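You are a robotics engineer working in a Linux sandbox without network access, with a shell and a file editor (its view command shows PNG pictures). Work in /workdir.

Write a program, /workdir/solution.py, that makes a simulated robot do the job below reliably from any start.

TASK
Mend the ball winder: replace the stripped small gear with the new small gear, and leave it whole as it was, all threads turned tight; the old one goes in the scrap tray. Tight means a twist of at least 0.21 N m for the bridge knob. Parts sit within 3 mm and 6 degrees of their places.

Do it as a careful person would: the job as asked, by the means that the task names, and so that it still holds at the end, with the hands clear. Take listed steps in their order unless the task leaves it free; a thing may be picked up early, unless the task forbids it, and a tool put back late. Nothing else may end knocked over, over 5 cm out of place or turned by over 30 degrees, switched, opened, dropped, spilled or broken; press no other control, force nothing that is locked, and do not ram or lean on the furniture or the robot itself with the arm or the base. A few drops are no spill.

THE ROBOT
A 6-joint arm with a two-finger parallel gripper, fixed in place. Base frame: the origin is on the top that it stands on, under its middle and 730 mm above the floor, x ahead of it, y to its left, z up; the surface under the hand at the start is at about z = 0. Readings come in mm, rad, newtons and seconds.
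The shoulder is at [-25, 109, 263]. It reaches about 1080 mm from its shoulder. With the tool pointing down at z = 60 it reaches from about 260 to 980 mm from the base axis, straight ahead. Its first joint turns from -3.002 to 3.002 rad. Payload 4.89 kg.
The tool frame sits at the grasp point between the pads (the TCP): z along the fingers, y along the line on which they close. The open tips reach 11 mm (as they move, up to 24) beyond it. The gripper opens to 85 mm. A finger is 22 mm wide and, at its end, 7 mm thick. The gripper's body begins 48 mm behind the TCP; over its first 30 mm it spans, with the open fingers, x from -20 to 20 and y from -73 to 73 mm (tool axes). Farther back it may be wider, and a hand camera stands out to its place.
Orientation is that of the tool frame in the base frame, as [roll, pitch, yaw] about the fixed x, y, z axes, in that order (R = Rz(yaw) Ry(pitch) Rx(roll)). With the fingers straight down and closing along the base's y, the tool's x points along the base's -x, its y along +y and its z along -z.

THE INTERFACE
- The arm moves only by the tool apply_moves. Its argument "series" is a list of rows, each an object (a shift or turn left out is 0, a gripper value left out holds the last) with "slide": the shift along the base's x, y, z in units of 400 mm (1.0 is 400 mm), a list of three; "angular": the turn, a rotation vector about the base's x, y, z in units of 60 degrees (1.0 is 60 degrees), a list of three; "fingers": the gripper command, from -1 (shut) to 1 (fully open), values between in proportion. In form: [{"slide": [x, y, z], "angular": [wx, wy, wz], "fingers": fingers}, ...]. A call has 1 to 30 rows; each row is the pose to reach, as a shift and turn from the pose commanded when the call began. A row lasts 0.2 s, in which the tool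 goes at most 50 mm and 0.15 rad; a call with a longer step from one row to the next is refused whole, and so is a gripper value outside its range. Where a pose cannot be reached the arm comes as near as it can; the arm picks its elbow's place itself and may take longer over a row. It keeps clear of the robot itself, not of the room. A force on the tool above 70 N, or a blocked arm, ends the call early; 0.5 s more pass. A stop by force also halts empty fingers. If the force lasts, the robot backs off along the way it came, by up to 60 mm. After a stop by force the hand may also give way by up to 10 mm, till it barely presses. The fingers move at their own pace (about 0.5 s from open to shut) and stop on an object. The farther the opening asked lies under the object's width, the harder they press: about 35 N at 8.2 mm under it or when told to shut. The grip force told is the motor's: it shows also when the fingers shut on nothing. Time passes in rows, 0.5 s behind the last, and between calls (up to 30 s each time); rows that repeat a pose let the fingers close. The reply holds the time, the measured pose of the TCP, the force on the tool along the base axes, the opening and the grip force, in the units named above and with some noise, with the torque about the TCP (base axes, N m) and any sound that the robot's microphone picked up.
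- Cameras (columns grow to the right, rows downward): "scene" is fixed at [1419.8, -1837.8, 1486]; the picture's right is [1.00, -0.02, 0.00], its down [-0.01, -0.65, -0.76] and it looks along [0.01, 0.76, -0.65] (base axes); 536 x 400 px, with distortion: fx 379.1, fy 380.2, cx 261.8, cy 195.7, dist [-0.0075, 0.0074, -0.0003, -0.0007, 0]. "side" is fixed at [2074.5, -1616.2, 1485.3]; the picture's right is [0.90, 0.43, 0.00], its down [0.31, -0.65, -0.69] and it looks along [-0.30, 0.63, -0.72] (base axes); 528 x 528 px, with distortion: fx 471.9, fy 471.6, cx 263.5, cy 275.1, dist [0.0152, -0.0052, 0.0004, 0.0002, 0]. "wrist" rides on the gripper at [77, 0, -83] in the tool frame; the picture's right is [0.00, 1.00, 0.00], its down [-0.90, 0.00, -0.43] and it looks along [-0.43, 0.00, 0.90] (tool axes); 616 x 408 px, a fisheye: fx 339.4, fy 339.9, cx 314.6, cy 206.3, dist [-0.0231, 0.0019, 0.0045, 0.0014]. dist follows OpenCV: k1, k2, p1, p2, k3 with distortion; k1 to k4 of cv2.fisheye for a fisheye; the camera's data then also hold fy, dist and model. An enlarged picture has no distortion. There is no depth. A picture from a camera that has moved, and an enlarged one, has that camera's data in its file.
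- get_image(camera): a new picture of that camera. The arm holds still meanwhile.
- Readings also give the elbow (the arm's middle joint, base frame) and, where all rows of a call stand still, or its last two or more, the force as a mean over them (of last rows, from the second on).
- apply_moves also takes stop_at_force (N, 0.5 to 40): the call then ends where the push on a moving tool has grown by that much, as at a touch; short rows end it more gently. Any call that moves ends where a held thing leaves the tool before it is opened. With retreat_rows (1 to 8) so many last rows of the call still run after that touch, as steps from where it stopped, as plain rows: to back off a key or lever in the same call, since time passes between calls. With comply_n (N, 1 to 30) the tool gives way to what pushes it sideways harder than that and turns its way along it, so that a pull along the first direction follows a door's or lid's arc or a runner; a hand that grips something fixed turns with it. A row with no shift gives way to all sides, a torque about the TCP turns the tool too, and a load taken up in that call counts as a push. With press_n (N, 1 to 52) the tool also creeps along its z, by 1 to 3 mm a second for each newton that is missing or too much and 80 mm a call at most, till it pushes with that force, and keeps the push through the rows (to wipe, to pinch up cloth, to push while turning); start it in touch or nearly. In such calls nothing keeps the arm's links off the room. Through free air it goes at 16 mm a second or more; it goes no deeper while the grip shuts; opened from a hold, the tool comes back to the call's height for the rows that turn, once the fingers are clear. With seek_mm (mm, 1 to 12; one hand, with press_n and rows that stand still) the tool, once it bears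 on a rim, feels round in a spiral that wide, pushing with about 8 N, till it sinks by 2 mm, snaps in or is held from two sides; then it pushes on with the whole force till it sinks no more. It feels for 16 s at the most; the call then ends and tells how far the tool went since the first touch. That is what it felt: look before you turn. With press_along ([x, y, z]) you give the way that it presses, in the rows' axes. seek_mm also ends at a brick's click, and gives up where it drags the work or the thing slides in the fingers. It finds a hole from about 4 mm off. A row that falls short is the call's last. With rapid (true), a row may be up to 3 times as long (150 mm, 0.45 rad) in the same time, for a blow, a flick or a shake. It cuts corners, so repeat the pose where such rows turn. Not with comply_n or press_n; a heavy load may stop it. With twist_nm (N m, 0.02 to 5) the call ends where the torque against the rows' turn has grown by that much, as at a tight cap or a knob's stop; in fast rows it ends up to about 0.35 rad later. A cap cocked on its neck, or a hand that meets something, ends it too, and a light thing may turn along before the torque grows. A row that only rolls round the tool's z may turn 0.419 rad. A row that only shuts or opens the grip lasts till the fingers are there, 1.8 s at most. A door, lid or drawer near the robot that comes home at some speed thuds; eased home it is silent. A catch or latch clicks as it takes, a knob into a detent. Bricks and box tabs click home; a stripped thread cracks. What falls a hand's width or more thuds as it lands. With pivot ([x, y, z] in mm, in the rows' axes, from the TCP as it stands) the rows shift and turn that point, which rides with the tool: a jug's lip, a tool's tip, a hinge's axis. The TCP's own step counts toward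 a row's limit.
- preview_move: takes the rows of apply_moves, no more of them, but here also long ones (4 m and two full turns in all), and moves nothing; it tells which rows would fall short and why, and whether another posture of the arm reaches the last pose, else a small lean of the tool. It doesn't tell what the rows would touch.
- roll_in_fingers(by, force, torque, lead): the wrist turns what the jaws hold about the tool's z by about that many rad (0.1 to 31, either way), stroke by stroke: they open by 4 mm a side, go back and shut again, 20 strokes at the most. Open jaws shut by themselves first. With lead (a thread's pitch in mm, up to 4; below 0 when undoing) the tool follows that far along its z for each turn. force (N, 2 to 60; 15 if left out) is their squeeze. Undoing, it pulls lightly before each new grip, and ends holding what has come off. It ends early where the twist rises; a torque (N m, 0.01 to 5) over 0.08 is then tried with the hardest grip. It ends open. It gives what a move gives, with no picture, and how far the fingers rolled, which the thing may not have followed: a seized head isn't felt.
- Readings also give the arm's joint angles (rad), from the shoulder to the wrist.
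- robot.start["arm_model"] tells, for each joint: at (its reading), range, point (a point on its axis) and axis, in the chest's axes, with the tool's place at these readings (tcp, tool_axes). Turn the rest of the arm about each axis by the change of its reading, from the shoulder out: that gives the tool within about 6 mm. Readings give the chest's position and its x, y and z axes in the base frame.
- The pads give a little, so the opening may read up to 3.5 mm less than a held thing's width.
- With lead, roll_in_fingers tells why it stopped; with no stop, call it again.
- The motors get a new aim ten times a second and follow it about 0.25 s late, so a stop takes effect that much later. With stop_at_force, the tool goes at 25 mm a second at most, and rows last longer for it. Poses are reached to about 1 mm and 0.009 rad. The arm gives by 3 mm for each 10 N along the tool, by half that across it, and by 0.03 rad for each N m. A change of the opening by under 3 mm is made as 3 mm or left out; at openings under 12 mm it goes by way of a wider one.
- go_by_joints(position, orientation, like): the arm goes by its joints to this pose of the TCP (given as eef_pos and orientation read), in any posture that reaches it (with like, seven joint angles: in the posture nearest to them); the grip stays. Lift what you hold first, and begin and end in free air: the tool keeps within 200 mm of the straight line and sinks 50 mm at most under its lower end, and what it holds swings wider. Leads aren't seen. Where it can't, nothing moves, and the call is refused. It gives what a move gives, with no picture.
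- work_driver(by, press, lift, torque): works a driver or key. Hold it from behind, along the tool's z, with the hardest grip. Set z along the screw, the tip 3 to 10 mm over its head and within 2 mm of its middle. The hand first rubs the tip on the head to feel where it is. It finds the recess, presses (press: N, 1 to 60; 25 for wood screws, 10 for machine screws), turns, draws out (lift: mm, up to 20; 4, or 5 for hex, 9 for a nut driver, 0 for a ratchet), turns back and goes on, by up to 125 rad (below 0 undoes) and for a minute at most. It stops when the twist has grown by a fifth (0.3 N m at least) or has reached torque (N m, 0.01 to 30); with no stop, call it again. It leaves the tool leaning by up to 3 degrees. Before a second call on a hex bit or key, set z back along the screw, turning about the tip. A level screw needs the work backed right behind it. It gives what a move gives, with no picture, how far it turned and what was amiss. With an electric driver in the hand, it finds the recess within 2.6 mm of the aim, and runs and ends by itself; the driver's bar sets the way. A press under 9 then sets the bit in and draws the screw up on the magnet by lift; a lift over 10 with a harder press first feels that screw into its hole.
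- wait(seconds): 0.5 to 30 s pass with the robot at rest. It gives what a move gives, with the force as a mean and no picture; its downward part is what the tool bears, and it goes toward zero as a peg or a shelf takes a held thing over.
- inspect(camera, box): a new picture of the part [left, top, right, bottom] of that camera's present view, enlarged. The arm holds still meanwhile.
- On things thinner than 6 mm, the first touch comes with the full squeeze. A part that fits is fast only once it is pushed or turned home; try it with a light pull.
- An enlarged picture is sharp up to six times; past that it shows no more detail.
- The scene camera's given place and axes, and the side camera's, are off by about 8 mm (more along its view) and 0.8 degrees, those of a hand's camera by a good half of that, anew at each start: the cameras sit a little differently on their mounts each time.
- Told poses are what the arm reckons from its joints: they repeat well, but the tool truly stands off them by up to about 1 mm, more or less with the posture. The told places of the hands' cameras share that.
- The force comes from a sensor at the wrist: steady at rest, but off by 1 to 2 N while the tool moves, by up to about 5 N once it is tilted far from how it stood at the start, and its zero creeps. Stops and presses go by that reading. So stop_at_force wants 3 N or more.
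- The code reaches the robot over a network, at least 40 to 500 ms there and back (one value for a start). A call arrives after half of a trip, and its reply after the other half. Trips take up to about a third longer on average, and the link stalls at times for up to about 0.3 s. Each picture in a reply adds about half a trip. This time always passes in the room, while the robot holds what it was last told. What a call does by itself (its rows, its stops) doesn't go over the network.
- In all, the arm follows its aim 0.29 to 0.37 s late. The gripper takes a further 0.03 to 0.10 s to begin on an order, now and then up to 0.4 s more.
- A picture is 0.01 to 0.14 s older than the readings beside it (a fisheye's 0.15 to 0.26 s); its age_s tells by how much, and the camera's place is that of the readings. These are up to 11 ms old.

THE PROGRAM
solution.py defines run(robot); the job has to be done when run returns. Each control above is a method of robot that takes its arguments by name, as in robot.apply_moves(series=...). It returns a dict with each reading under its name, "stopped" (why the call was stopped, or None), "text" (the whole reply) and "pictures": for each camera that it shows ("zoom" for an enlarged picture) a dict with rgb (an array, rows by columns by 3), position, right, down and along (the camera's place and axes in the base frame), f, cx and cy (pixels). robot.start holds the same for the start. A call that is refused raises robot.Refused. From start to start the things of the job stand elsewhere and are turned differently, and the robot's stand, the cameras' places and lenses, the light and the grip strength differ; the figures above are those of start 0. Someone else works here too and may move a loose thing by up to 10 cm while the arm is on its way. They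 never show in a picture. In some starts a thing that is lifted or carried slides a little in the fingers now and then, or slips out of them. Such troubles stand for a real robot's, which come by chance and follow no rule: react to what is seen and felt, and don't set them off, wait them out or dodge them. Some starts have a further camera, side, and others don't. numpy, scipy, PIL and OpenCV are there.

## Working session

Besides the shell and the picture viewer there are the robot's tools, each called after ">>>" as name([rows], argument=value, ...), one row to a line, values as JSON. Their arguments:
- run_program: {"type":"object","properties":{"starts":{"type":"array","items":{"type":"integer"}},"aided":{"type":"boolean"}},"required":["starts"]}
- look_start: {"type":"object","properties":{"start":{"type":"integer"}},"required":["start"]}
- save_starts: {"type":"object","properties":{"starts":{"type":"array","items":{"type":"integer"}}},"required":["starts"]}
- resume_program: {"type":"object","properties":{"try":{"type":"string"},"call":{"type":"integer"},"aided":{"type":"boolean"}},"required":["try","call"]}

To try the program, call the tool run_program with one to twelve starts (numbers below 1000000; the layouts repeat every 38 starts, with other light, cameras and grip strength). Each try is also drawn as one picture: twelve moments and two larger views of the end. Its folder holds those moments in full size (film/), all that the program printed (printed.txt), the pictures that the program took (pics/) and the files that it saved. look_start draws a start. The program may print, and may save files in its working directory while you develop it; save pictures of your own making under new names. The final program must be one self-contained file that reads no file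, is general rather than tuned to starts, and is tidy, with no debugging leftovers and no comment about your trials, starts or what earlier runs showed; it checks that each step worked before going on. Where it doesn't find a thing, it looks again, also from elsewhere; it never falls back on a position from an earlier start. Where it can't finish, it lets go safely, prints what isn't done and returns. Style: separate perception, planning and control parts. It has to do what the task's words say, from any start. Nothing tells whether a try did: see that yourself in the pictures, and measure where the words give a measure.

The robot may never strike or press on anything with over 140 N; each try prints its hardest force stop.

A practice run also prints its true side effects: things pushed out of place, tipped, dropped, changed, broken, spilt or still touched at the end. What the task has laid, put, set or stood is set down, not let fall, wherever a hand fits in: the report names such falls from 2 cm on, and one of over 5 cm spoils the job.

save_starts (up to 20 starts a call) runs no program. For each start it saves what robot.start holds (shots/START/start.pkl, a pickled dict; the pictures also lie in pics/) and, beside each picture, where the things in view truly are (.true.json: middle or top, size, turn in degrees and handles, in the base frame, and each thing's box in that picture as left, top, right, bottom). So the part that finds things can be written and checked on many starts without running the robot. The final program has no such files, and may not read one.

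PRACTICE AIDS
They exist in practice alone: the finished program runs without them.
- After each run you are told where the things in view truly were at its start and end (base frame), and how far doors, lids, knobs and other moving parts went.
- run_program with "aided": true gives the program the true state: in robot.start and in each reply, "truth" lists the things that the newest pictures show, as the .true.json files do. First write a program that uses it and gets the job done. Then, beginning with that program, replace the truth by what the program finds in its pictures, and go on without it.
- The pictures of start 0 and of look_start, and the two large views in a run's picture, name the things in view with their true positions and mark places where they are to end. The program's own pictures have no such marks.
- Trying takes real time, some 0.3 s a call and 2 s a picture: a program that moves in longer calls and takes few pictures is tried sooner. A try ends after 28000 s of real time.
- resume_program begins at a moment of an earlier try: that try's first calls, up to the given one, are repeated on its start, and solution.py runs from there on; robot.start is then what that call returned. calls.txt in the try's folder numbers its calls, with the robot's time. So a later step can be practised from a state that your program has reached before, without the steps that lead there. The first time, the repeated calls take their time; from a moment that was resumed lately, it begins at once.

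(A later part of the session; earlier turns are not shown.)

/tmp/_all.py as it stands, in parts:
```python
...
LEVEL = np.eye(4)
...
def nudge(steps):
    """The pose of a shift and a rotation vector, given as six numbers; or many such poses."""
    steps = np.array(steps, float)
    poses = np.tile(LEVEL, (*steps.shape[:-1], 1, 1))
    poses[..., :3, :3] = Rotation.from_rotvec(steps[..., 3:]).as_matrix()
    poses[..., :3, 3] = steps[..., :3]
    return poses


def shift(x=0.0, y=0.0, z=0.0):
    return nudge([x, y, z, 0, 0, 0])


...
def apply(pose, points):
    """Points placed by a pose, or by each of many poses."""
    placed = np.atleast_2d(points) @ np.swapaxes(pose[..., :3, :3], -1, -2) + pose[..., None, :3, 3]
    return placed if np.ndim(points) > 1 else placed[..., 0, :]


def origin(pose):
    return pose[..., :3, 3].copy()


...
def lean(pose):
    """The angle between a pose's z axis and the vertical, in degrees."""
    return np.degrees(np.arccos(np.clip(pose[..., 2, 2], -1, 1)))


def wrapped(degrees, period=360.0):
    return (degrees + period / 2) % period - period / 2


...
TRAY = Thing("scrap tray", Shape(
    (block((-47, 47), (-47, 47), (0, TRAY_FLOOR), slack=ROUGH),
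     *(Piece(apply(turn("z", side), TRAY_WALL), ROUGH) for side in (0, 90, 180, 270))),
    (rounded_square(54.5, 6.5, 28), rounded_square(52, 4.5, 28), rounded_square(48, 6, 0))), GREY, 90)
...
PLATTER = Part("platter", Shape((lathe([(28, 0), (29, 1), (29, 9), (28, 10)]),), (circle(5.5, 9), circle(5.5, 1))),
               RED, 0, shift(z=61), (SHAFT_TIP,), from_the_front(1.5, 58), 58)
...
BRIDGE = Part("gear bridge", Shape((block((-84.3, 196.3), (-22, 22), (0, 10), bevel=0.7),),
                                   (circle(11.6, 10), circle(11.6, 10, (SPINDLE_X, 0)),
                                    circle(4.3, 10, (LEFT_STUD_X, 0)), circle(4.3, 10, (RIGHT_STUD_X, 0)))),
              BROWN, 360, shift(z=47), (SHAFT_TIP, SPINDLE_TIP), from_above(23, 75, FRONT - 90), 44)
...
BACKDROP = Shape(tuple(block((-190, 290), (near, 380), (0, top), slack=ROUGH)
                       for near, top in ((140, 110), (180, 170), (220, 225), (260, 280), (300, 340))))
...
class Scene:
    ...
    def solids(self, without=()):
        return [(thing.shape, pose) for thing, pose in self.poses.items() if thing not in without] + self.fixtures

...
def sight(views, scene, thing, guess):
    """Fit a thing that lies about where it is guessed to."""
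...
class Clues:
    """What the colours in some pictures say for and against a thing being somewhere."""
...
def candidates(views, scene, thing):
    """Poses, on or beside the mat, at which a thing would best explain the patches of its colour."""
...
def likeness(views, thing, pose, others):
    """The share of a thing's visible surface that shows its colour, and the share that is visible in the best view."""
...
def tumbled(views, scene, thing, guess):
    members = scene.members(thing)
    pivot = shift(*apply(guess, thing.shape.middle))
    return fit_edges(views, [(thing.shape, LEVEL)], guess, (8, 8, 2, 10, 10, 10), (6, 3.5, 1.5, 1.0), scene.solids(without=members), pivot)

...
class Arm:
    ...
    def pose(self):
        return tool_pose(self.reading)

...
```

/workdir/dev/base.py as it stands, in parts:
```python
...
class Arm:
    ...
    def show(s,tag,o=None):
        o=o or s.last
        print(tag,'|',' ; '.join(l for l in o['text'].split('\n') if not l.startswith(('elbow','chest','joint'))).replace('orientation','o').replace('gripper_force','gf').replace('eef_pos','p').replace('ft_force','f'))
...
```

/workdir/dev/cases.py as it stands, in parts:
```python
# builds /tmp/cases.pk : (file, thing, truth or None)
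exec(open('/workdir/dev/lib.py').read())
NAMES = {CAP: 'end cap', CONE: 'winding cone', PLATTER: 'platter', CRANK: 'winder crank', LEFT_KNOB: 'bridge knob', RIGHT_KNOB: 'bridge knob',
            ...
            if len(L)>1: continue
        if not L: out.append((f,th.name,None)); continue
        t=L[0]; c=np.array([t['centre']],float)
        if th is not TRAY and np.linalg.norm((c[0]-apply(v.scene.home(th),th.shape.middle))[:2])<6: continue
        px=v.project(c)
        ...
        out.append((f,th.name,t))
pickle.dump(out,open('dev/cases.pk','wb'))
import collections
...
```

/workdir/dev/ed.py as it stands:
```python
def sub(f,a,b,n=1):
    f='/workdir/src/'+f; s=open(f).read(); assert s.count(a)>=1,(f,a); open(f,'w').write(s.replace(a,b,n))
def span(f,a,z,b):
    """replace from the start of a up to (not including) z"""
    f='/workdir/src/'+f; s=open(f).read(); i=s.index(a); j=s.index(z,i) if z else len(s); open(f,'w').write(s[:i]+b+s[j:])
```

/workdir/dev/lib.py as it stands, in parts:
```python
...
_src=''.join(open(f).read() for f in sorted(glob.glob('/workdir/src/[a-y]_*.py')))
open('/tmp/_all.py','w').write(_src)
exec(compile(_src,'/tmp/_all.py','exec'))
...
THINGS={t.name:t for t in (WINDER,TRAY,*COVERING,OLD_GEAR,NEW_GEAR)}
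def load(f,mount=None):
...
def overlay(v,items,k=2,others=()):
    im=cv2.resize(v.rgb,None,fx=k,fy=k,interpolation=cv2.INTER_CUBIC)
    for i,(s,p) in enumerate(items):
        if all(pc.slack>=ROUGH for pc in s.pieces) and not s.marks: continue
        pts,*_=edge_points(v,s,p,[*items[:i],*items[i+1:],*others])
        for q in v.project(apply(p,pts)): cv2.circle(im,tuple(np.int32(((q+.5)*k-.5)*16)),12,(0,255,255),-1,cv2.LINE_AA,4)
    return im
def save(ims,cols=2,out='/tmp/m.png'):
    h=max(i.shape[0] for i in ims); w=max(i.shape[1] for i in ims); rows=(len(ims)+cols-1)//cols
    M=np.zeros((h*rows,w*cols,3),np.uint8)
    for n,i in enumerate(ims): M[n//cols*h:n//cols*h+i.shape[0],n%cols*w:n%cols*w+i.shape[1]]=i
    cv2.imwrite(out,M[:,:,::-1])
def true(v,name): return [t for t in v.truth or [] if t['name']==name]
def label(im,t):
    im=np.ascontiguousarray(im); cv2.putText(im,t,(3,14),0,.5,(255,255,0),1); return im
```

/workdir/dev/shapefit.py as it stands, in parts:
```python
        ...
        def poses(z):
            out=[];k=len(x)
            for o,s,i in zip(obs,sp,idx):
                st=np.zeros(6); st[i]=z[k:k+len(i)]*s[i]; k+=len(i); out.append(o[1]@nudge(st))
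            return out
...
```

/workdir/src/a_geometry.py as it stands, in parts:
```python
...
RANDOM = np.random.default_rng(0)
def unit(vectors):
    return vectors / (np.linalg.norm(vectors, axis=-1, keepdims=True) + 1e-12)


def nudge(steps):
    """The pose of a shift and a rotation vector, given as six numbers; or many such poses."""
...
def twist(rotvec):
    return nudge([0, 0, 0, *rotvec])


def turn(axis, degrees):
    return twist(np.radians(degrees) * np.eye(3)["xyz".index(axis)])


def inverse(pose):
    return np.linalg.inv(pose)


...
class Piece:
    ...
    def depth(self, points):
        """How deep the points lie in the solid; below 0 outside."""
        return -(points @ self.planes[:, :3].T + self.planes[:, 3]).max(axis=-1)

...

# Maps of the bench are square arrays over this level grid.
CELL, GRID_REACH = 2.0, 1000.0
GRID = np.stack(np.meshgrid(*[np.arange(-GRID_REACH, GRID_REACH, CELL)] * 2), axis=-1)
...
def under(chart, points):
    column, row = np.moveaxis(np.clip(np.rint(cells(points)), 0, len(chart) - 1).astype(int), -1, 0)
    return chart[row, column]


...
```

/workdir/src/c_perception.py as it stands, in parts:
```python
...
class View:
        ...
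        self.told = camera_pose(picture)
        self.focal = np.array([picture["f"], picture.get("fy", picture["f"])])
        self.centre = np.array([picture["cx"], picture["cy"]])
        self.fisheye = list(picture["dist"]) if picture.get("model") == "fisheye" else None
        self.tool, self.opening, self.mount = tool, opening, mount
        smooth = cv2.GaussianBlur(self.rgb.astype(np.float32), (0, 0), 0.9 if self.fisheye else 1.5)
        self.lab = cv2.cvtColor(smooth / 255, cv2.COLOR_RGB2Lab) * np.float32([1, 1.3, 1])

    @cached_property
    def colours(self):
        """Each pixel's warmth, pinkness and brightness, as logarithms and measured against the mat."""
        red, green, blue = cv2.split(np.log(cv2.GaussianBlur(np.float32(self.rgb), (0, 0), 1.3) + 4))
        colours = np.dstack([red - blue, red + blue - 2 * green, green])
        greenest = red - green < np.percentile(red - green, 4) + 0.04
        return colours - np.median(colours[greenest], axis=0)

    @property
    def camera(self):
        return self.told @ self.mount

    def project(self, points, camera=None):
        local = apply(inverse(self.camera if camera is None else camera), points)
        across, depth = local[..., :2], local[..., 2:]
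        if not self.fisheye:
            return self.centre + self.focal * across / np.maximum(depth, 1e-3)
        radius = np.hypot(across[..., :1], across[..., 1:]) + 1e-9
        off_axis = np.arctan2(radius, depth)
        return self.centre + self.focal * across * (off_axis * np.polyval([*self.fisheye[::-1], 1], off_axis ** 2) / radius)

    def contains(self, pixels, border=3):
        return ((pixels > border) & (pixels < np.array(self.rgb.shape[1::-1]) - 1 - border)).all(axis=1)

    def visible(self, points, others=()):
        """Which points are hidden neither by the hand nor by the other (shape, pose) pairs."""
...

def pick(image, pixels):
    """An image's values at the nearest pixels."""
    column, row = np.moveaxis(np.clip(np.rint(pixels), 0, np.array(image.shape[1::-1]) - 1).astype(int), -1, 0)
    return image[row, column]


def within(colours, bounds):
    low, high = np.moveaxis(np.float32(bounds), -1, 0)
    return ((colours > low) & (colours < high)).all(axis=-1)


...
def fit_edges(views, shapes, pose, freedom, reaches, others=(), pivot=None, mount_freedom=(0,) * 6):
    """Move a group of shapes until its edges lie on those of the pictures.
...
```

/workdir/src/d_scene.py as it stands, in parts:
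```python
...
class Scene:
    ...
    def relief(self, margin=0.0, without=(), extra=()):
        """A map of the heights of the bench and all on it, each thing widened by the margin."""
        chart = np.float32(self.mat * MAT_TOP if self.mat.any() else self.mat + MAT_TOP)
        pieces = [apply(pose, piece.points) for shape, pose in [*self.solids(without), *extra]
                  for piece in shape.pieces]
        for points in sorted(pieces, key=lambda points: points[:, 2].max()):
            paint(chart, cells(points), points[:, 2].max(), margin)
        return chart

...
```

```bash
cd /workdir && cat > dev/bench.py <<'E'
exec(open('/workdir/dev/lib.py').read())
import collections
cases=pickle.load(open('dev/cases.pk','rb')); rng=np.random.default_rng(2); G=collections.defaultdict(list)
for c in cases: G[c[1].replace('left ','').replace('right ',''),'none' if c[2] is None else 'tilt' if c[2]['tilt']>10 else 'up'].append(c)
part=int(sys.argv[1]); N=int(sys.argv[2]); only=sys.argv[3:]
res=[]
for gi,(k,L) in enumerate(sorted(G.items())):
    idx=rng.permutation(len(L))[:N]
    if gi%2!=part or (only and not any(o in ' '.join(k) for o in only)): continue
    for i in idx:
        f,n,t=L[i]; v=load(f); th=THINGS[n]; v.scene.poses.pop(th,None); t0=time.time()
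        P,R=candidates([v],v.scene,th); t1=time.time(); fits=[]
        for p,r in zip(P,R):
            fit=tumbled([v],v.scene,th,p) if th is not TRAY else sight([v],v.scene,th,p)
            lk,sh=likeness([v],th,fit.pose,v.scene.solids())
            e=lambda p:(np.linalg.norm(apply(p,th.shape.middle)-t['centre']),abs(lean(p)-t['tilt']) if th not in (PLATTER,BRIDGE) else abs(wrapped(lean(p)-t['tilt'],180))) if t else (np.nan,np.nan)
            fits.append(dict(rate=r,sup=fit.support,lk=lk,sh=sh,e0=e(p),e=e(fit.pose),pose=fit.pose,p0=p))
        res.append((k,f,n,t,fits,t1-t0,time.time()-t1))
pickle.dump(res,open(f'/tmp/bench{part}.pk','wb'))
E
cat > dev/benchsum.py <<'E'
import pickle,numpy as np,collections,sys
res=pickle.load(open('/tmp/bench0.pk','rb'))+pickle.load(open('/tmp/bench1.pk','rb'))
G=collections.defaultdict(list)
for r in res: G[r[0]].append(r)
merit=lambda x:x['sup']*min(1,x['lk']/0.8)*min(1,x['sh']/0.4)
for k,L in sorted(G.items()):
    B=[max(r[4],key=merit) if r[4] else None for r in L]
    if k[1]=='none': print(k,len(L),'false merits',np.sort([round(merit(b),2) if b else 0 for b in B])[::-1][:6]); continue
    ok=[b is not None and b['e'][0]<12 and b['e'][1]<15 for b in B]; near=[b is not None and b['e'][0]<20 for b in B]
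    has=[any(x['e'][0]<12 and x['e'][1]<15 for x in r[4]) for r in L]
    g=[b for b,o in zip(B,ok) if o]; q=lambda key:np.percentile([b[key] for b in g],[0,50]).round(2) if g else ''
    print(k,len(L),'ok',sum(ok),'has',sum(has),'near',sum(near),'sup',q('sup'),'lk',q('lk'),'rate',q('rate'),'err',np.median([b['e'] for b in g],axis=0).round(1) if g else '','t %.1f %.1f'%tuple(np.mean([r[5:] for r in L],axis=0)))
    if len(sys.argv)>1:
        for r,b,o in zip(L,B,ok):
            if not o: print('     ',r[1][5:-3],r[3]['tilt'],b and {a:np.round(b[a],2).tolist() for a in ('rate','sup','lk','sh','e')})
E
export OMP_NUM_THREADS=1 OPENBLAS_NUM_THREADS=1; (python3 dev/bench.py 0 10 & python3 dev/bench.py 1 10; wait) 2>&1 | tail; python3 dev/benchsum.py
```

```text
    return climb(clues, thing, poses, (0.15, 0.15, 0.1, 20, 20, 20) if tumbles else (0.1, 0.1, 0, 0, 0, 6), settle=settle)
ValueError: Expected `rot_vec` to have shape (3,) or (N, 3), got (366, 2, 3)
  File "/tmp/_all.py", line 783, in climb
    trials = (pivots @ nudge(steps) @ inverse(pivots) @ poses[:, None]).reshape(-1, 4, 4)
                       ~~~~~^^^^^^^
  File "/tmp/_all.py", line 34, in nudge
    poses[..., :3, :3] = Rotation.from_rotvec(steps[..., 3:]).as_matrix()
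                         ~~~~~~~~~~~~~~~~~~~~^^^^^^^^^^^^^^^^
  File "scipy/spatial/transform/_rotation.pyx", line 1280, in scipy.spatial.transform._rotation.Rotation.from_rotvec
ValueError: Expected `rot_vec` to have shape (3,) or (N, 3), got (366, 2, 3)Traceback (most recent call last):
  File "/workdir/dev/benchsum.py", line 2, in <module>
    res=pickle.load(open('/tmp/bench0.pk','rb'))+pickle.load(open('/tmp/bench1.pk','rb'))
                    ~~~~^^^^^^^^^^^^^^^^^^^^^^^
FileNotFoundError: [Errno 2] No such file or directory: '/tmp/bench0.pk'
```

```bash
cd /workdir && cat > /tmp/e.py <<'E'
exec(open('/workdir/dev/ed.py').read())
span('a_geometry.py','    steps = np.array(steps, float)','def shift(','''    rows = np.array(steps, float).reshape(-1, 6)
    poses = np.tile(LEVEL, (len(rows), 1, 1))
    poses[:, :3, :3], poses[:, :3, 3] = Rotation.from_rotvec(rows[:, 3:]).as_matrix(), rows[:, :3]
    return poses.reshape(*np.shape(steps)[:-1], 4, 4)


''')
E
python3 /tmp/e.py; cat > dev/b.sh <<'E'
export OMP_NUM_THREADS=1 OPENBLAS_NUM_THREADS=1; cd /workdir; (python3 dev/bench.py 0 "$@" & python3 dev/bench.py 1 "$@"; wait) 2>&1 | tail -8; python3 dev/benchsum.py $V
E
sed -i "s#open('/tmp/_all.py','w').write(_src)#import os; _p='/tmp/_all.py'; open(_p+str(os.getpid()),'w').write(_src); os.replace(_p+str(os.getpid()),_p)#" dev/lib.py; time bash dev/b.sh 10
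```

```text
('bridge knob', 'none') 10 false merits [0.88999999 0.82999998 0.32       0.32       0.31       0.2       ]
('bridge knob', 'tilt') 10 ok 3 has 5 near 7 sup [0.73 0.87] lk [0.83 0.84] rate [0.28 0.34] err [1.5 0.6] t 0.3 0.1
('bridge knob', 'up') 10 ok 7 has 9 near 9 sup [0.87 0.96] lk [0.63 0.81] rate [0.2  0.42] err [0.7 3.1] t 0.3 0.1
('crank', 'tilt') 10 ok 2 has 3 near 3 sup [0.38 0.57] lk [0.72 0.85] rate [0.22 0.32] err [5.  0.7] t 0.4 0.1
('crank', 'up') 10 ok 2 has 2 near 2 sup [0.65 0.65] lk [0.84 0.86] rate [0.53 0.58] err [2.9 0.9] t 0.4 0.1
('end cap', 'none') 10 false merits [0.52999997 0.44       0.40000001 0.34999999 0.30000001 0.        ]
('end cap', 'tilt') 10 ok 5 has 6 near 6 sup [0.87 1.  ] lk [0.86 0.91] rate [0.6  0.61] err [0.7 1.1] t 0.3 0.1
('end cap', 'up') 10 ok 0 has 1 near 6 sup  lk  rate  err  t 0.3 0.1
('gear bridge', 'tilt') 2 ok 0 has 0 near 0 sup  lk  rate  err  t 0.3 0.1
('gear bridge', 'up') 10 ok 4 has 6 near 8 sup [0.92 0.96] lk [0.92 0.98] rate [0.87 0.99] err [1.7 1. ] t 0.3 0.2
('new gear', 'tilt') 6 ok 3 has 3 near 4 sup [0.48 0.52] lk [0.85 0.89] rate [0.45 0.58] err [4.2 8.4] t 0.3 0.2
('new gear', 'up') 10 ok 4 has 6 near 8 sup [0.51 0.69] lk [0.87 0.89] rate [0.89 0.92] err [2.7 5.9] t 0.3 0.2
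('platter', 'tilt') 10 ok 9 has 9 near 9 sup [0.79 0.89] lk [0.92 1.  ] rate [0.92 1.06] err [1.  0.9] t 0.2 0.1
('platter', 'up') 10 ok 9 has 9 near 9 sup [0.87 0.92] lk [0.92 0.98] rate [0.86 1.04] err [1.6 1. ] t 0.2 0.1
('scrap tray', 'none') 10 false merits [0.31       0.28999999 0.2        0.18000001 0.13       0.05      ]
('scrap tray', 'up') 10 ok 7 has 7 near 8 sup [0.51 0.54] lk [0.79 0.9 ] rate [0.29 0.8 ] err [2.7 0. ] t 0.3 0.2
('stripped gear', 'none') 4 false merits [0.11 0.03 0.   0.  ]
('stripped gear', 'tilt') 8 ok 2 has 3 near 4 sup [0.39 0.49] lk [0.94 0.96] rate [0.6  0.78] err [4.  9.8] t 0.3 0.2
('stripped gear', 'up') 10 ok 7 has 7 near 9 sup [0.44 0.62] lk [0.93 0.99] rate [0.4  0.45] err [5.  2.7] t 0.3 0.2
('winding cone', 'tilt') 10 ok 6 has 6 near 6 sup [0.86 0.97] lk [0.67 0.95] rate [0.35 0.67] err [2.9 0.9] t 0.3 0.1
('winding cone', 'up') 10 ok 8 has 9 near 9 sup [0.76 1.  ] lk [0.85 0.95] rate [0.49 0.54] err [1.4 0.3] t 0.3 0.2
real	0m43.231s
user	1m20.252s
sys	0m1.560s
```

```bash
cd /workdir && cat > dev/benchshow.py <<'E'
exec(open('/workdir/dev/lib.py').read())
res=pickle.load(open('/tmp/bench0.pk','rb'))+pickle.load(open('/tmp/bench1.pk','rb'))
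merit=lambda x:x['sup']*min(1,x['lk']/0.8)*min(1,x['sh']/0.4)
ims=[]; per=int(sys.argv[1]); only=sys.argv[2:]; cnt={}
for k,f,n,t,fits,*_ in res:
    if only and not any(o in ' '.join(k) for o in only): continue
    b=max(fits,key=merit) if fits else None
    if t is None:
        if not b or merit(b)<0.45: continue
    elif b and b['e'][0]<12 and b['e'][1]<15: continue
    cnt[k]=cnt.get(k,0)+1
    if cnt[k]>per: continue
    v=load(f); th=THINGS[n]; v.scene.poses.pop(th,None)
    c=np.array(t['centre'],float) if t else apply(b['pose'],th.shape.middle)
    cl=Clues([v],th,v.scene.solids(),lambda view:max(view.camera[2,3],150))
    ch=cl.charts[0].max(axis=2); ev=np.uint8(np.dstack([127+127*ch]*3))
    im=overlay(v,[(th.shape,b['pose'])],k=2) if b else cv2.resize(v.rgb,None,fx=2,fy=2)
    px=v.project(c[None])[0]; h=max(45,int(1.5*th.shape.size*v.focal[0]/np.linalg.norm(c-origin(v.camera))))
    cr=lambda I,k:cv2.resize(cv2.getRectSubPix(I,(2*h*k,2*h*k),tuple(map(float,px*k))),(220,220))
    txt=f[7:-3].replace('start','').replace('/v_0',' ')+' '+n[-8:]+' %s'%(t and t['tilt'])
    ims.append(label(np.hstack([cr(im,2),cr(ev,1)]),txt+(' s%.2f l%.2f r%.2f e%.0f/%.0f'%(b['sup'],b['lk'],b['rate'],*b['e']) if b else '')))
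save(ims[:24],4)
E
python3 dev/benchshow.py 2 cap crank knob cone tray bridge "new gear tilt"
```

```text
(no output)
```

View /tmp/m.png

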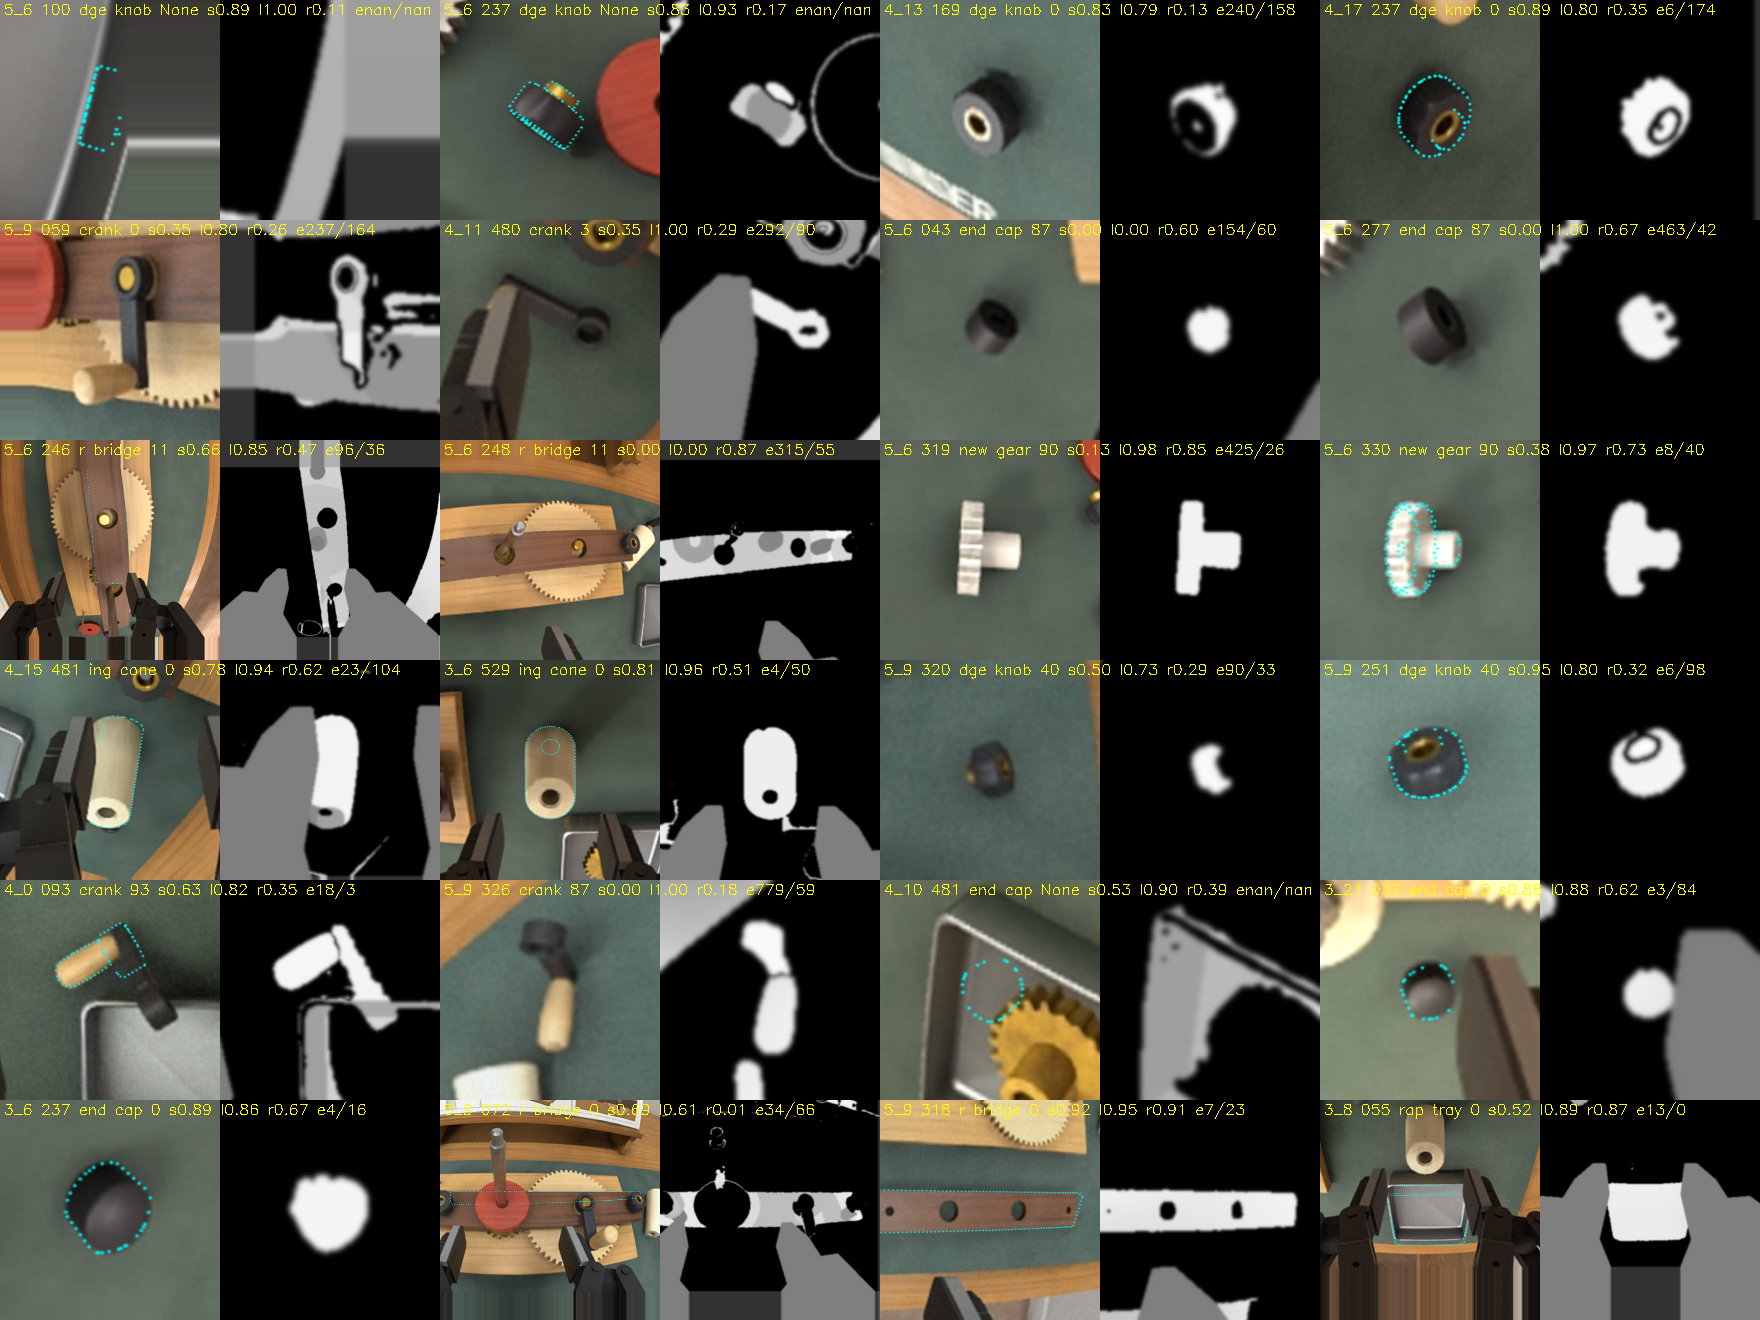

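```bash
cd /workdir && cat > src/d_z_search.py <<'E'


class Clues:
    """What the colours in some pictures say for and against a thing being somewhere."""

    def __init__(self, views, thing, others):
        self.views, self.thing, self.charts = views, thing, []
        for view in views:
            owners = view.owners(others)
            chart = {colour: self.evidence(view, colour, owners) for colour in set(thing.colours)}
            self.charts.append(np.dstack([chart[colour] for colour in thing.colours]))

    @staticmethod
    def evidence(view, colour, owners):
        """Per pixel: up to 1 where the colour shows and nothing known accounts for it, -1 where it does not show."""
        matching = within(view.colours, colour)
        usual = np.bincount(owners.ravel(), matching.ravel()) / np.maximum(np.bincount(owners.ravel()), 1)
        chart = np.where(matching, 1 - 1.3 * usual[owners] * (owners > 0), -1)
        chart[owners == 1] = chart[[0, -1]] = chart[:, [0, -1]] = 0
        return cv2.GaussianBlur(np.float32(chart), (0, 0), 1.0)

    def hints(self, points):
        """How much each point looks like the middle of a patch of the thing's colour and size."""
        total = 0.0
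        for view, chart in zip(self.views, self.charts):
            width = self.thing.shape.size * view.focal[0] / view.camera[2, 3]
            core, round_it = (cv2.blur(np.maximum(chart.max(axis=2), 0), (int(k * width) + 1,) * 2) for k in (0.7, 2))
            pixels = view.project(points)
            total = total + pick(core - round_it, pixels) * view.contains(pixels)
        return total

    def rate(self, poses):
        """For many poses, the evidence within the thing's silhouettes less that just outside them."""
        shape, total = self.thing.shape, 0.0
        middles, normals, pieces = shape.patches
        halo = middles + min(0.15 * shape.size, 10) * unit(normals)
        for view, chart in zip(self.views, self.charts):
            eyes = apply(inverse(poses), origin(view.camera))
            facing_eye = unit(eyes[:, None] - middles)
            slant = (facing_eye * unit(normals)).sum(axis=-1)
            areas = np.linalg.norm(normals, axis=1)
            inside, outside = (pick(chart, view.project(apply(poses, points)), pieces) for points in (middles, halo))
            inner, outer = areas * np.maximum(slant, 0), areas * np.maximum(0.45 - np.abs(slant), 0)
            total = total + (inner * inside).sum(axis=1) / shape.size ** 2 - 0.5 * (outer * np.maximum(outside, -0.3)).sum(axis=1) / outer.sum(axis=1)
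        return total / len(self.views)


def distinct(features, count, spacing):
    """The indices of the first rows that lie so far apart."""
    chosen, free = [], np.ones(len(features), bool)
    while free.any() and len(chosen) < count:
        chosen.append(free.argmax())
        free &= np.linalg.norm(features - features[chosen[-1]], axis=1) > spacing
    return np.array(chosen, int)


def climb(clues, poses, freedom, count, axes=LEVEL, settle=lambda poses: poses):
    """Improve many poses by random steps, dropping the worst on the way, till `count` differing ones are left."""
    middle, size = clues.thing.shape.middle, clues.thing.shape.size
    landmarks = middle + size * np.array([(0, 0, 0.5), (0, 0, -0.5), (0, 0.5 * (clues.thing.period > 30), 0)])
    spread = np.array(freedom) * np.repeat([size, np.pi / 180], 3)
    for scale, room in zip(np.geomspace(1, 0.12, 14), np.geomspace(200, count, 14)):
        steps = RANDOM.normal(size=(len(poses), 2 + 250 // len(poses), 6)) * scale * spread
        steps[:, 0] = 0
        pivots = np.tile(axes, (len(poses), 1, 1, 1))
        pivots[:, 0, :3, 3] = apply(poses, middle)
        trials = settle((pivots @ nudge(steps) @ inverse(pivots) @ poses[:, None]).reshape(-1, 4, 4))
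        rates = clues.rate(trials).reshape(len(poses), -1)
        ranked = (np.arange(len(poses)) * rates.shape[1] + rates.argmax(axis=1))[np.argsort(-rates.max(axis=1))]
        features = apply(trials[ranked], landmarks).reshape(len(ranked), -1)
        poses = trials[ranked[distinct(features, round(room), 0.3 * size)]]
    return poses


def candidates(clues, scene):
    """Poses on or beside the mat, upright and toppled, at which a thing would best explain its colour."""
    thing, shape = clues.thing, clues.thing.shape
    ground = scene.relief(without=list(scene.poses))
    relief = scene.relief(without=[thing, BACKDROP]) if isinstance(thing, Part) else ground
    places = GRID[::2, ::2][cv2.dilate(scene.mat, np.ones((41, 41)))[::2, ::2] >= scene.mat.max()]
    centre = shape.patches[0].mean(axis=0)
    places = np.vstack([np.c_[places, under(chart, places) + centre[2]] for chart in (ground, relief)])
    hints = clues.hints(places)
    places = places[np.argsort(-hints)[:np.sum(hints > max(0.4 * hints.max(), 0.05))]]
    places = places[distinct(places, 8, shape.size)]

    def settle(poses):
        points = apply(poses, shape.hull)
        sunk = (under(ground, points) - points[..., 2]).max(axis=1)
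        afloat = (points[..., 2] - under(relief, points)).min(axis=1)
        poses[:, 2, 3] += np.maximum(sunk, 0) - np.maximum(afloat, 0)
        return poses

    def best(turns, freedom, count):
        poses = np.array([shift(*place) @ spin @ shift(*-centre) for place in places for spin in turns])
        return list(climb(clues, poses, freedom, count, settle=settle)) if len(places) else []

    upright = best([turn("z", yaw) for yaw in range(0, int(thing.period) + 1, 15)], (0.15, 0.15, 0.05, 0, 0, 8), 3)
    tumbles = [twist(rotvec) for rotvec in Rotation.random(40 + int(thing.period / 3), RANDOM).as_rotvec()]
    return upright + (best(tumbles, (0.15, 0.15, 0.1, 20, 20, 20), 6) if isinstance(thing, Part) else [])


def likeness(views, thing, pose, others):
    """The share of a thing's visible surface that shows its colour, and the share that is visible in the best view."""
    middles, normals, pieces = thing.shape.patches
    sums = []
    for view in views:
        areas = np.maximum((unit(apply(inverse(pose), origin(view.camera)) - middles) * normals).sum(axis=1), 0)
        shown = areas * view.visible(apply(pose, middles + unit(normals)), [(thing.shape, pose), *others])
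        right = within(pick(view.colours, view.project(apply(pose, middles))), np.array(thing.colours)[pieces])
        sums.append((shown @ right, shown.sum(), shown.sum() / areas.sum()))
    right, shown, share = np.transpose(sums)
    return right.sum() / max(shown.sum(), 1), share.max()


def tumbled(views, scene, thing, guess):
    members = scene.members(thing)
    pivot = shift(*apply(guess, thing.shape.middle))
    return fit_edges(views, [(thing.shape, LEVEL)], guess, (8, 8, 2, 10, 10, 10), (5, 3, 1.5, 1.0), scene.solids(without=members), pivot)
E
cat > /tmp/e.py <<'E'
exec(open('/workdir/dev/ed.py').read())
span('a_geometry.py','''    @cached_property
    def patches(self):''','# Maps of','''    @cached_property
    def hull(self):
        """Points that span it."""
        points = np.vstack([piece.points for piece in self.pieces])
        return points[ConvexHull(points).vertices]

    @cached_property
    def patches(self):
        """The outside in patches: their middles, their normals times their areas, and their pieces' numbers."""
        patches = [piece.patches(self.size / 5.5) for piece in self.pieces]
        middles, normals = (np.vstack(column) for column in zip(*patches))
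        numbers = np.repeat(range(len(patches)), [len(patch[0]) for patch in patches])
        bare = np.all([(piece.depth(middles + 0.3 * unit(normals)) < 0) | (numbers == number)
                       for number, piece in enumerate(self.pieces)], axis=0)
        return middles[bare], normals[bare], numbers[bare]


''')
span('c_perception.py','def pick(','def within','''def pick(image, pixels, *channels):
    """An image's values at the nearest pixels."""
    column, row = np.moveaxis(np.clip(pixels + 0.5, 0, np.array(image.shape[1::-1]) - 1).astype(int), -1, 0)
    return image[(row, column, *channels)]


''')
sub('d_scene.py','''for shape, pose in [*self.solids(without), *extra]
                  for piece in shape.pieces]''','''for shape, pose in [*self.solids(without), *extra]
                  for piece in shape.pieces if shape not in without]''')
s=open('/workdir/dev/bench.py').read()
s=s.replace("f,n,t=L[i]; v=load(f); th","f,n,t=L[i]; V=[load(x) for x in (f if isinstance(f,list) else [f])]; v=V[-1]; f=v.name; th")
s=s.replace("P,R=candidates([v],v.scene,th);","cl=Clues(V,th,v.scene.solids()); P=candidates(cl,v.scene); R=cl.rate(np.array(P)) if P else [];")
s=s.replace("fit=tumbled([v],v.scene,th,p) if th is not TRAY else sight([v],v.scene,th,p)","fit=tumbled(V,v.scene,th,p) if lean(p)>1 else sight(V,v.scene,th,p)").replace("likeness([v]","likeness(V").replace("rate=r,","rate=cl.rate(fit.pose[None])[0],up=lean(p)<1,")
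s=s.replace("'tilt' if c[2]['tilt']>10 else 'up'","'multi' if isinstance(c[0],list) else 'tilt' if c[2]['tilt']>10 else 'up'")
open('/workdir/dev/bench.py','w').write(s)
s=open('/workdir/dev/cases.py').read()
s=s.replace("pickle.dump(out","""multi={}
for f,n,t in out:
    if t and t['tilt']>10: multi.setdefault((f[:-10],n,tuple(t['centre'])),[]).append((f,t))
for (run,n,c),L in multi.items():
    for i in range(0,len(L)-1,3):
        F=[x[0] for x in L[i:i+3]]
        if len(F)>1 and int(F[-1][-7:-3])-int(F[0][-7:-3])<12: out.append((F,n,L[i][1]))
pickle.dump(out""").replace("        if not L: out","        if not L and (th is TRAY and true(v,'winder scrap')): continue\n        if not L: out").replace("<6: continue","<6 or (th is BRIDGE and c[0,2]>50): continue").replace("th.shape.middle))[:2])","th.shape.middle))[:2])*(0 if 'start6' in f and '025' in f and c[0,2]>45 else 1)")
open('/workdir/dev/cases.py','w').write(s)
s=open('/workdir/dev/benchshow.py').read().replace(",lambda view:max(view.camera[2,3],150))",")").replace("min(1,x['sh']/0.4)","min(1,x['sh']/0.4)*(1+0.1*x['up'])")
open('/workdir/dev/benchshow.py','w').write(s)
s=open('/workdir/dev/benchsum.py').read().replace("min(1,x['sh']/0.4)","min(1,x['sh']/0.4)*(1+0.1*x['up'])").replace("np.sort([round(merit(b),2) if b else 0 for b in B])[::-1][:6]","sorted([(round(float(merit(b)),2),round(float(b['rate']),2)) if b else (0,0) for b in B])[::-1][:4]")
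open('/workdir/dev/benchsum.py','w').write(s)
E
python3 /tmp/e.py; python3 dev/cases.py >/dev/null; time bash dev/b.sh 12
```

```text
('bridge knob', 'multi') 2 ok 1 has 2 near 2 sup [0.92 0.92] lk [0.77 0.77] rate [0.48 0.48] err [2.4 0.5] t 1.2 0.3
('bridge knob', 'none') 12 false merits [(0.75, 0.13), (0.65, 0.38), (0.61, 0.01), (0.59, 0.04)]
('bridge knob', 'tilt') 12 ok 4 has 6 near 9 sup [0.79 0.92] lk [0.78 0.84] rate [0.44 0.49] err [1.7 0.9] t 0.5 0.2
('bridge knob', 'up') 12 ok 12 has 12 near 12 sup [0.89 0.94] lk [0.46 0.81] rate [0.01 0.55] err [0.5 0. ] t 0.5 0.1
('crank', 'multi') 6 ok 0 has 0 near 0 sup  lk  rate  err  t 2.2 0.5
('crank', 'tilt') 12 ok 0 has 0 near 1 sup  lk  rate  err  t 0.9 0.2
('crank', 'up') 12 ok 5 has 5 near 5 sup [0.64 0.67] lk [0.81 0.85] rate [0.54 0.7 ] err [1.2 2. ] t 0.9 0.2
('end cap', 'multi') 12 ok 7 has 7 near 9 sup [0.71 0.97] lk [0.77 0.92] rate [0.56 0.78] err [1.  1.2] t 1.2 0.3
('end cap', 'none') 12 false merits [(0.87, 0.16), (0.75, 0.82), (0.74, 0.3), (0.71, 0.23)]
('end cap', 'tilt') 12 ok 3 has 8 near 10 sup [0.88 1.  ] lk [0.93 0.94] rate [0.77 0.8 ] err [0.8 3.2] t 0.5 0.1
('end cap', 'up') 12 ok 8 has 11 near 11 sup [0.92 1.  ] lk [0.74 0.81] rate [0.57 0.72] err [1.2 0. ] t 0.5 0.2
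('gear bridge', 'up') 8 ok 6 has 8 near 8 sup [0.93 0.96] lk [0.93 0.96] rate [1.35 1.42] err [1.1 0. ] t 0.5 0.3
('new gear', 'multi') 2 ok 1 has 1 near 2 sup [0.56 0.56] lk [0.86 0.86] rate [0.64 0.64] err [1.8 5.1] t 1.1 0.7
('new gear', 'tilt') 6 ok 2 has 2 near 6 sup [0.59 0.6 ] lk [0.83 0.91] rate [0.62 0.72] err [3.9 6.3] t 0.4 0.3
('new gear', 'up') 12 ok 12 has 12 near 12 sup [0.42 0.71] lk [0.8  0.87] rate [0.6  0.83] err [2.2 0. ] t 0.4 0.3
('platter', 'multi') 7 ok 7 has 7 near 7 sup [0.54 0.8 ] lk [0.59 1.  ] rate [0.39 1.42] err [0.9 0. ] t 1.0 0.3
('platter', 'tilt') 12 ok 12 has 12 near 12 sup [0.73 0.89] lk [0.93 1.  ] rate [1.13 1.47] err [0.9 0. ] t 0.4 0.1
('platter', 'up') 12 ok 12 has 12 near 12 sup [0.82 0.92] lk [0.92 0.99] rate [1.19 1.46] err [1. 0.] t 0.4 0.1
('scrap tray', 'none') 3 false merits [(0.03, 0.09), (0.02, -0.58), (0.0, -0.01)]
('scrap tray', 'up') 12 ok 9 has 9 near 9 sup [0.49 0.64] lk [0.89 0.98] rate [0.64 0.89] err [2. 0.] t 0.3 0.1
('stripped gear', 'multi') 2 ok 1 has 1 near 2 sup [0.3 0.3] lk [0.9 0.9] rate [0.84 0.84] err [4.3 9. ] t 1.1 0.8
('stripped gear', 'none') 4 false merits [(0.44, -0.01), (0.06, -0.13), (0.03, -0.27), (0, 0)]
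('stripped gear', 'tilt') 8 ok 0 has 0 near 4 sup  lk  rate  err  t 0.4 0.2
('stripped gear', 'up') 12 ok 11 has 11 near 11 sup [0.57 0.7 ] lk [0.95 0.98] rate [0.32 0.39] err [6.7 0. ] t 0.4 0.3
('winding cone', 'multi') 12 ok 4 has 4 near 5 sup [0.78 0.92] lk [0.57 0.69] rate [-0.02  0.5 ] err [1.  0.9] t 1.2 0.5
('winding cone', 'tilt') 12 ok 1 has 1 near 3 sup [0.98 0.98] lk [1. 1.] rate [1.08 1.08] err [2.7 0.6] t 0.5 0.2
('winding cone', 'up') 12 ok 12 has 12 near 12 sup [0.96 1.  ] lk [0.8 1. ] rate [0.61 0.64] err [0.8 0. ] t 0.4 0.2
real	1m54.645s
user	3m36.922s
sys	0m1.407s
```

```bash
cd /workdir && python3 - <<'E'
import pickle,numpy as np
np.set_printoptions(precision=2,suppress=True)
res=pickle.load(open('/tmp/bench0.pk','rb'))+pickle.load(open('/tmp/bench1.pk','rb'))
for r in [r for r in res if r[0]==('winding cone','multi')][:2]+[r for r in res if r[0]==('crank','multi')][:1]:
    print(r[1],r[3])
    for x in r[4]: print('   ',{a:np.round(x[a],2).tolist() for a in ('rate','sup','lk','sh','e0','e')},x['p0'][:3,3])
E
python3 dev/benchshow.py 4 "cone multi" "crank multi" "cap multi" "tray up" "gear multi" "cap none"
```

```text
runs/022_start0/v_0144.pk {'name': 'winding cone', 'centre': [266.0, 482.0, 99.0], 'size': [44.0, 42.0, 84.0], 'yaw': -172.0, 'tilt': 93, 'foot_top_z': [69.0, 128.0]}
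    {'rate': -0.05, 'sup': 0.28999999165534973, 'lk': 0.57, 'sh': 0.68, 'e0': [67.28, 93.0], 'e': [66.24, 93.0]} [309.23 504.51  10.62]
    {'rate': -0.15, 'sup': 0.20000000298023224, 'lk': 0.45, 'sh': 1.0, 'e0': [28.79, 93.0], 'e': [28.82, 93.0]} [268.66 463.03  78.5 ]
    {'rate': -0.2, 'sup': 0.1899999976158142, 'lk': 0.4, 'sh': 1.0, 'e0': [21.54, 93.0], 'e': [21.82, 93.0]} [284.87 486.66  66.29]
    {'rate': -0.04, 'sup': 0.2800000011920929, 'lk': 0.65, 'sh': 0.71, 'e0': [64.77, 19.01], 'e': [64.51, 24.12]} [259.74 476.58  57.91]
    {'rate': 0.01, 'sup': 0.1899999976158142, 'lk': 0.65, 'sh': 0.85, 'e0': [52.22, 31.7], 'e': [52.12, 34.11]} [266.13 463.23  78.51]
    {'rate': -0.05, 'sup': 0.3799999952316284, 'lk': 0.76, 'sh': 0.44, 'e0': [56.66, 3.83], 'e': [56.96, 3.78]} [243.07 467.88  44.01]
    {'rate': -0.03, 'sup': 0.25999999046325684, 'lk': 0.53, 'sh': 0.97, 'e0': [43.83, 59.78], 'e': [44.43, 58.89]} [264.19 459.03  97.16]
    {'rate': -0.04, 'sup': 0.2800000011920929, 'lk': 0.58, 'sh': 0.98, 'e0': [9.82, 42.32], 'e': [9.17, 39.29]} [271.81 454.82 119.35]
    {'rate': -0.08, 'sup': 0.27000001072883606, 'lk': 0.6, 'sh': 0.84, 'e0': [51.3, 2.93], 'e': [50.68, 5.11]} [326.79 498.2   52.31]
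runs/024_start0/v_0097.pk {'name': 'winding cone', 'centre': [214.0, 765.0, 27.0], 'size': [44.0, 42.0, 84.0], 'yaw': -11.0, 'tilt': 95, 'foot_top_z': [-6.0, 60.0]}
    {'rate': 0.07, 'sup': 0.10000000149011612, 'lk': 0.52, 'sh': 1.0, 'e0': [33.93, 95.0], 'e': [33.92, 95.0]} [216.05 788.9    9.  ]
    {'rate': 0.05, 'sup': 0.20000000298023224, 'lk': 0.54, 'sh': 1.0, 'e0': [34.59, 95.0], 'e': [34.36, 95.0]} [206.94 741.1    9.  ]
    {'rate': -0.04, 'sup': 0.10000000149011612, 'lk': 0.32, 'sh': 1.0, 'e0': [102.49, 95.0], 'e': [102.41, 95.0]} [299. 713.   9.]
    {'rate': 0.73, 'sup': 0.9399999976158142, 'lk': 0.8, 'sh': 1.0, 'e0': [1.7, 0.57], 'e': [0.89, 1.01]} [208.17 723.54  31.98]
    {'rate': 0.54, 'sup': 0.3199999928474426, 'lk': 0.72, 'sh': 1.0, 'e0': [19.79, 28.67], 'e': [18.36, 29.54]} [227.12 733.54  67.5 ]
    {'rate': 0.5, 'sup': 0.3499999940395355, 'lk': 0.7, 'sh': 1.0, 'e0': [14.52, 18.74], 'e': [14.24, 18.26]} [221.72 802.34  30.1 ]
    {'rate': 0.47, 'sup': 0.4699999988079071, 'lk': 0.67, 'sh': 1.0, 'e0': [3.43, 1.76], 'e': [2.24, 0.69]} [227.08 802.85  33.67]
    {'rate': 0.57, 'sup': 0.38999998569488525, 'lk': 0.74, 'sh': 1.0, 'e0': [22.56, 32.68], 'e': [21.48, 39.66]} [207.92 728.71  27.98]
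    {'rate': 0.47, 'sup': 0.33000001311302185, 'lk': 0.69, 'sh': 1.0, 'e0': [18.46, 16.52], 'e': [13.89, 12.8]} [216.86 711.52  53.37]
runs/025_start6/v_0340.pk {'name': 'winder crank', 'centre': [216.0, 806.0, 42.0], 'size': [22.0, 67.0, 49.0], 'yaw': 68.0, 'tilt': 87, 'foot_top_z': [7.0, 77.0]}
    {'rate': -0.08, 'sup': 0.20999999344348907, 'lk': 0.66, 'sh': 0.42, 'e0': [305.18, 87.0], 'e': [306.02, 86.55]} [509.72 945.3    6.  ]
    {'rate': -0.17, 'sup': 0.23000000417232513, 'lk': 0.52, 'sh': 0.61, 'e0': [614.24, 87.0], 'e': [613.09, 86.73]} [125.72 176.59   6.  ]
    {'rate': -0.17, 'sup': 0.1599999964237213, 'lk': 0.84, 'sh': 0.31, 'e0': [338.04, 87.0], 'e': [341.74, 86.03]} [524.73 632.01   6.  ]
    {'rate': 0.16, 'sup': 0.20000000298023224, 'lk': 0.71, 'sh': 1.0, 'e0': [290.88, 24.94], 'e': [294.29, 27.79]} [502.05 889.26  68.19]
    {'rate': 0.17, 'sup': 0.10999999940395355, 'lk': 0.76, 'sh': 0.94, 'e0': [308.74, 13.07], 'e': [309.76, 15.79]} [464.38 618.53  49.54]
    {'rate': 0.16, 'sup': 0.14000000059604645, 'lk': 0.72, 'sh': 0.98, 'e0': [293.43, 22.13], 'e': [293.77, 21.2]} [490.51 700.15  71.69]
    {'rate': 0.15, 'sup': 0.14000000059604645, 'lk': 0.69, 'sh': 1.0, 'e0': [285.4, 30.3], 'e': [285.96, 32.12]} [502.81 888.93  74.32]
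    {'rate': 0.16, 'sup': 0.18000000715255737, 'lk': 0.74, 'sh': 0.92, 'e0': [295.6, 31.91], 'e': [293.71, 30.12]} [519.09 911.51  15.29]
    {'rate': 0.16, 'sup': 0.18000000715255737, 'lk': 0.68, 'sh': 0.97, 'e0': [283.78, 25.88], 'e': [282.31, 23.05]} [498.06 893.05  68.59]
```

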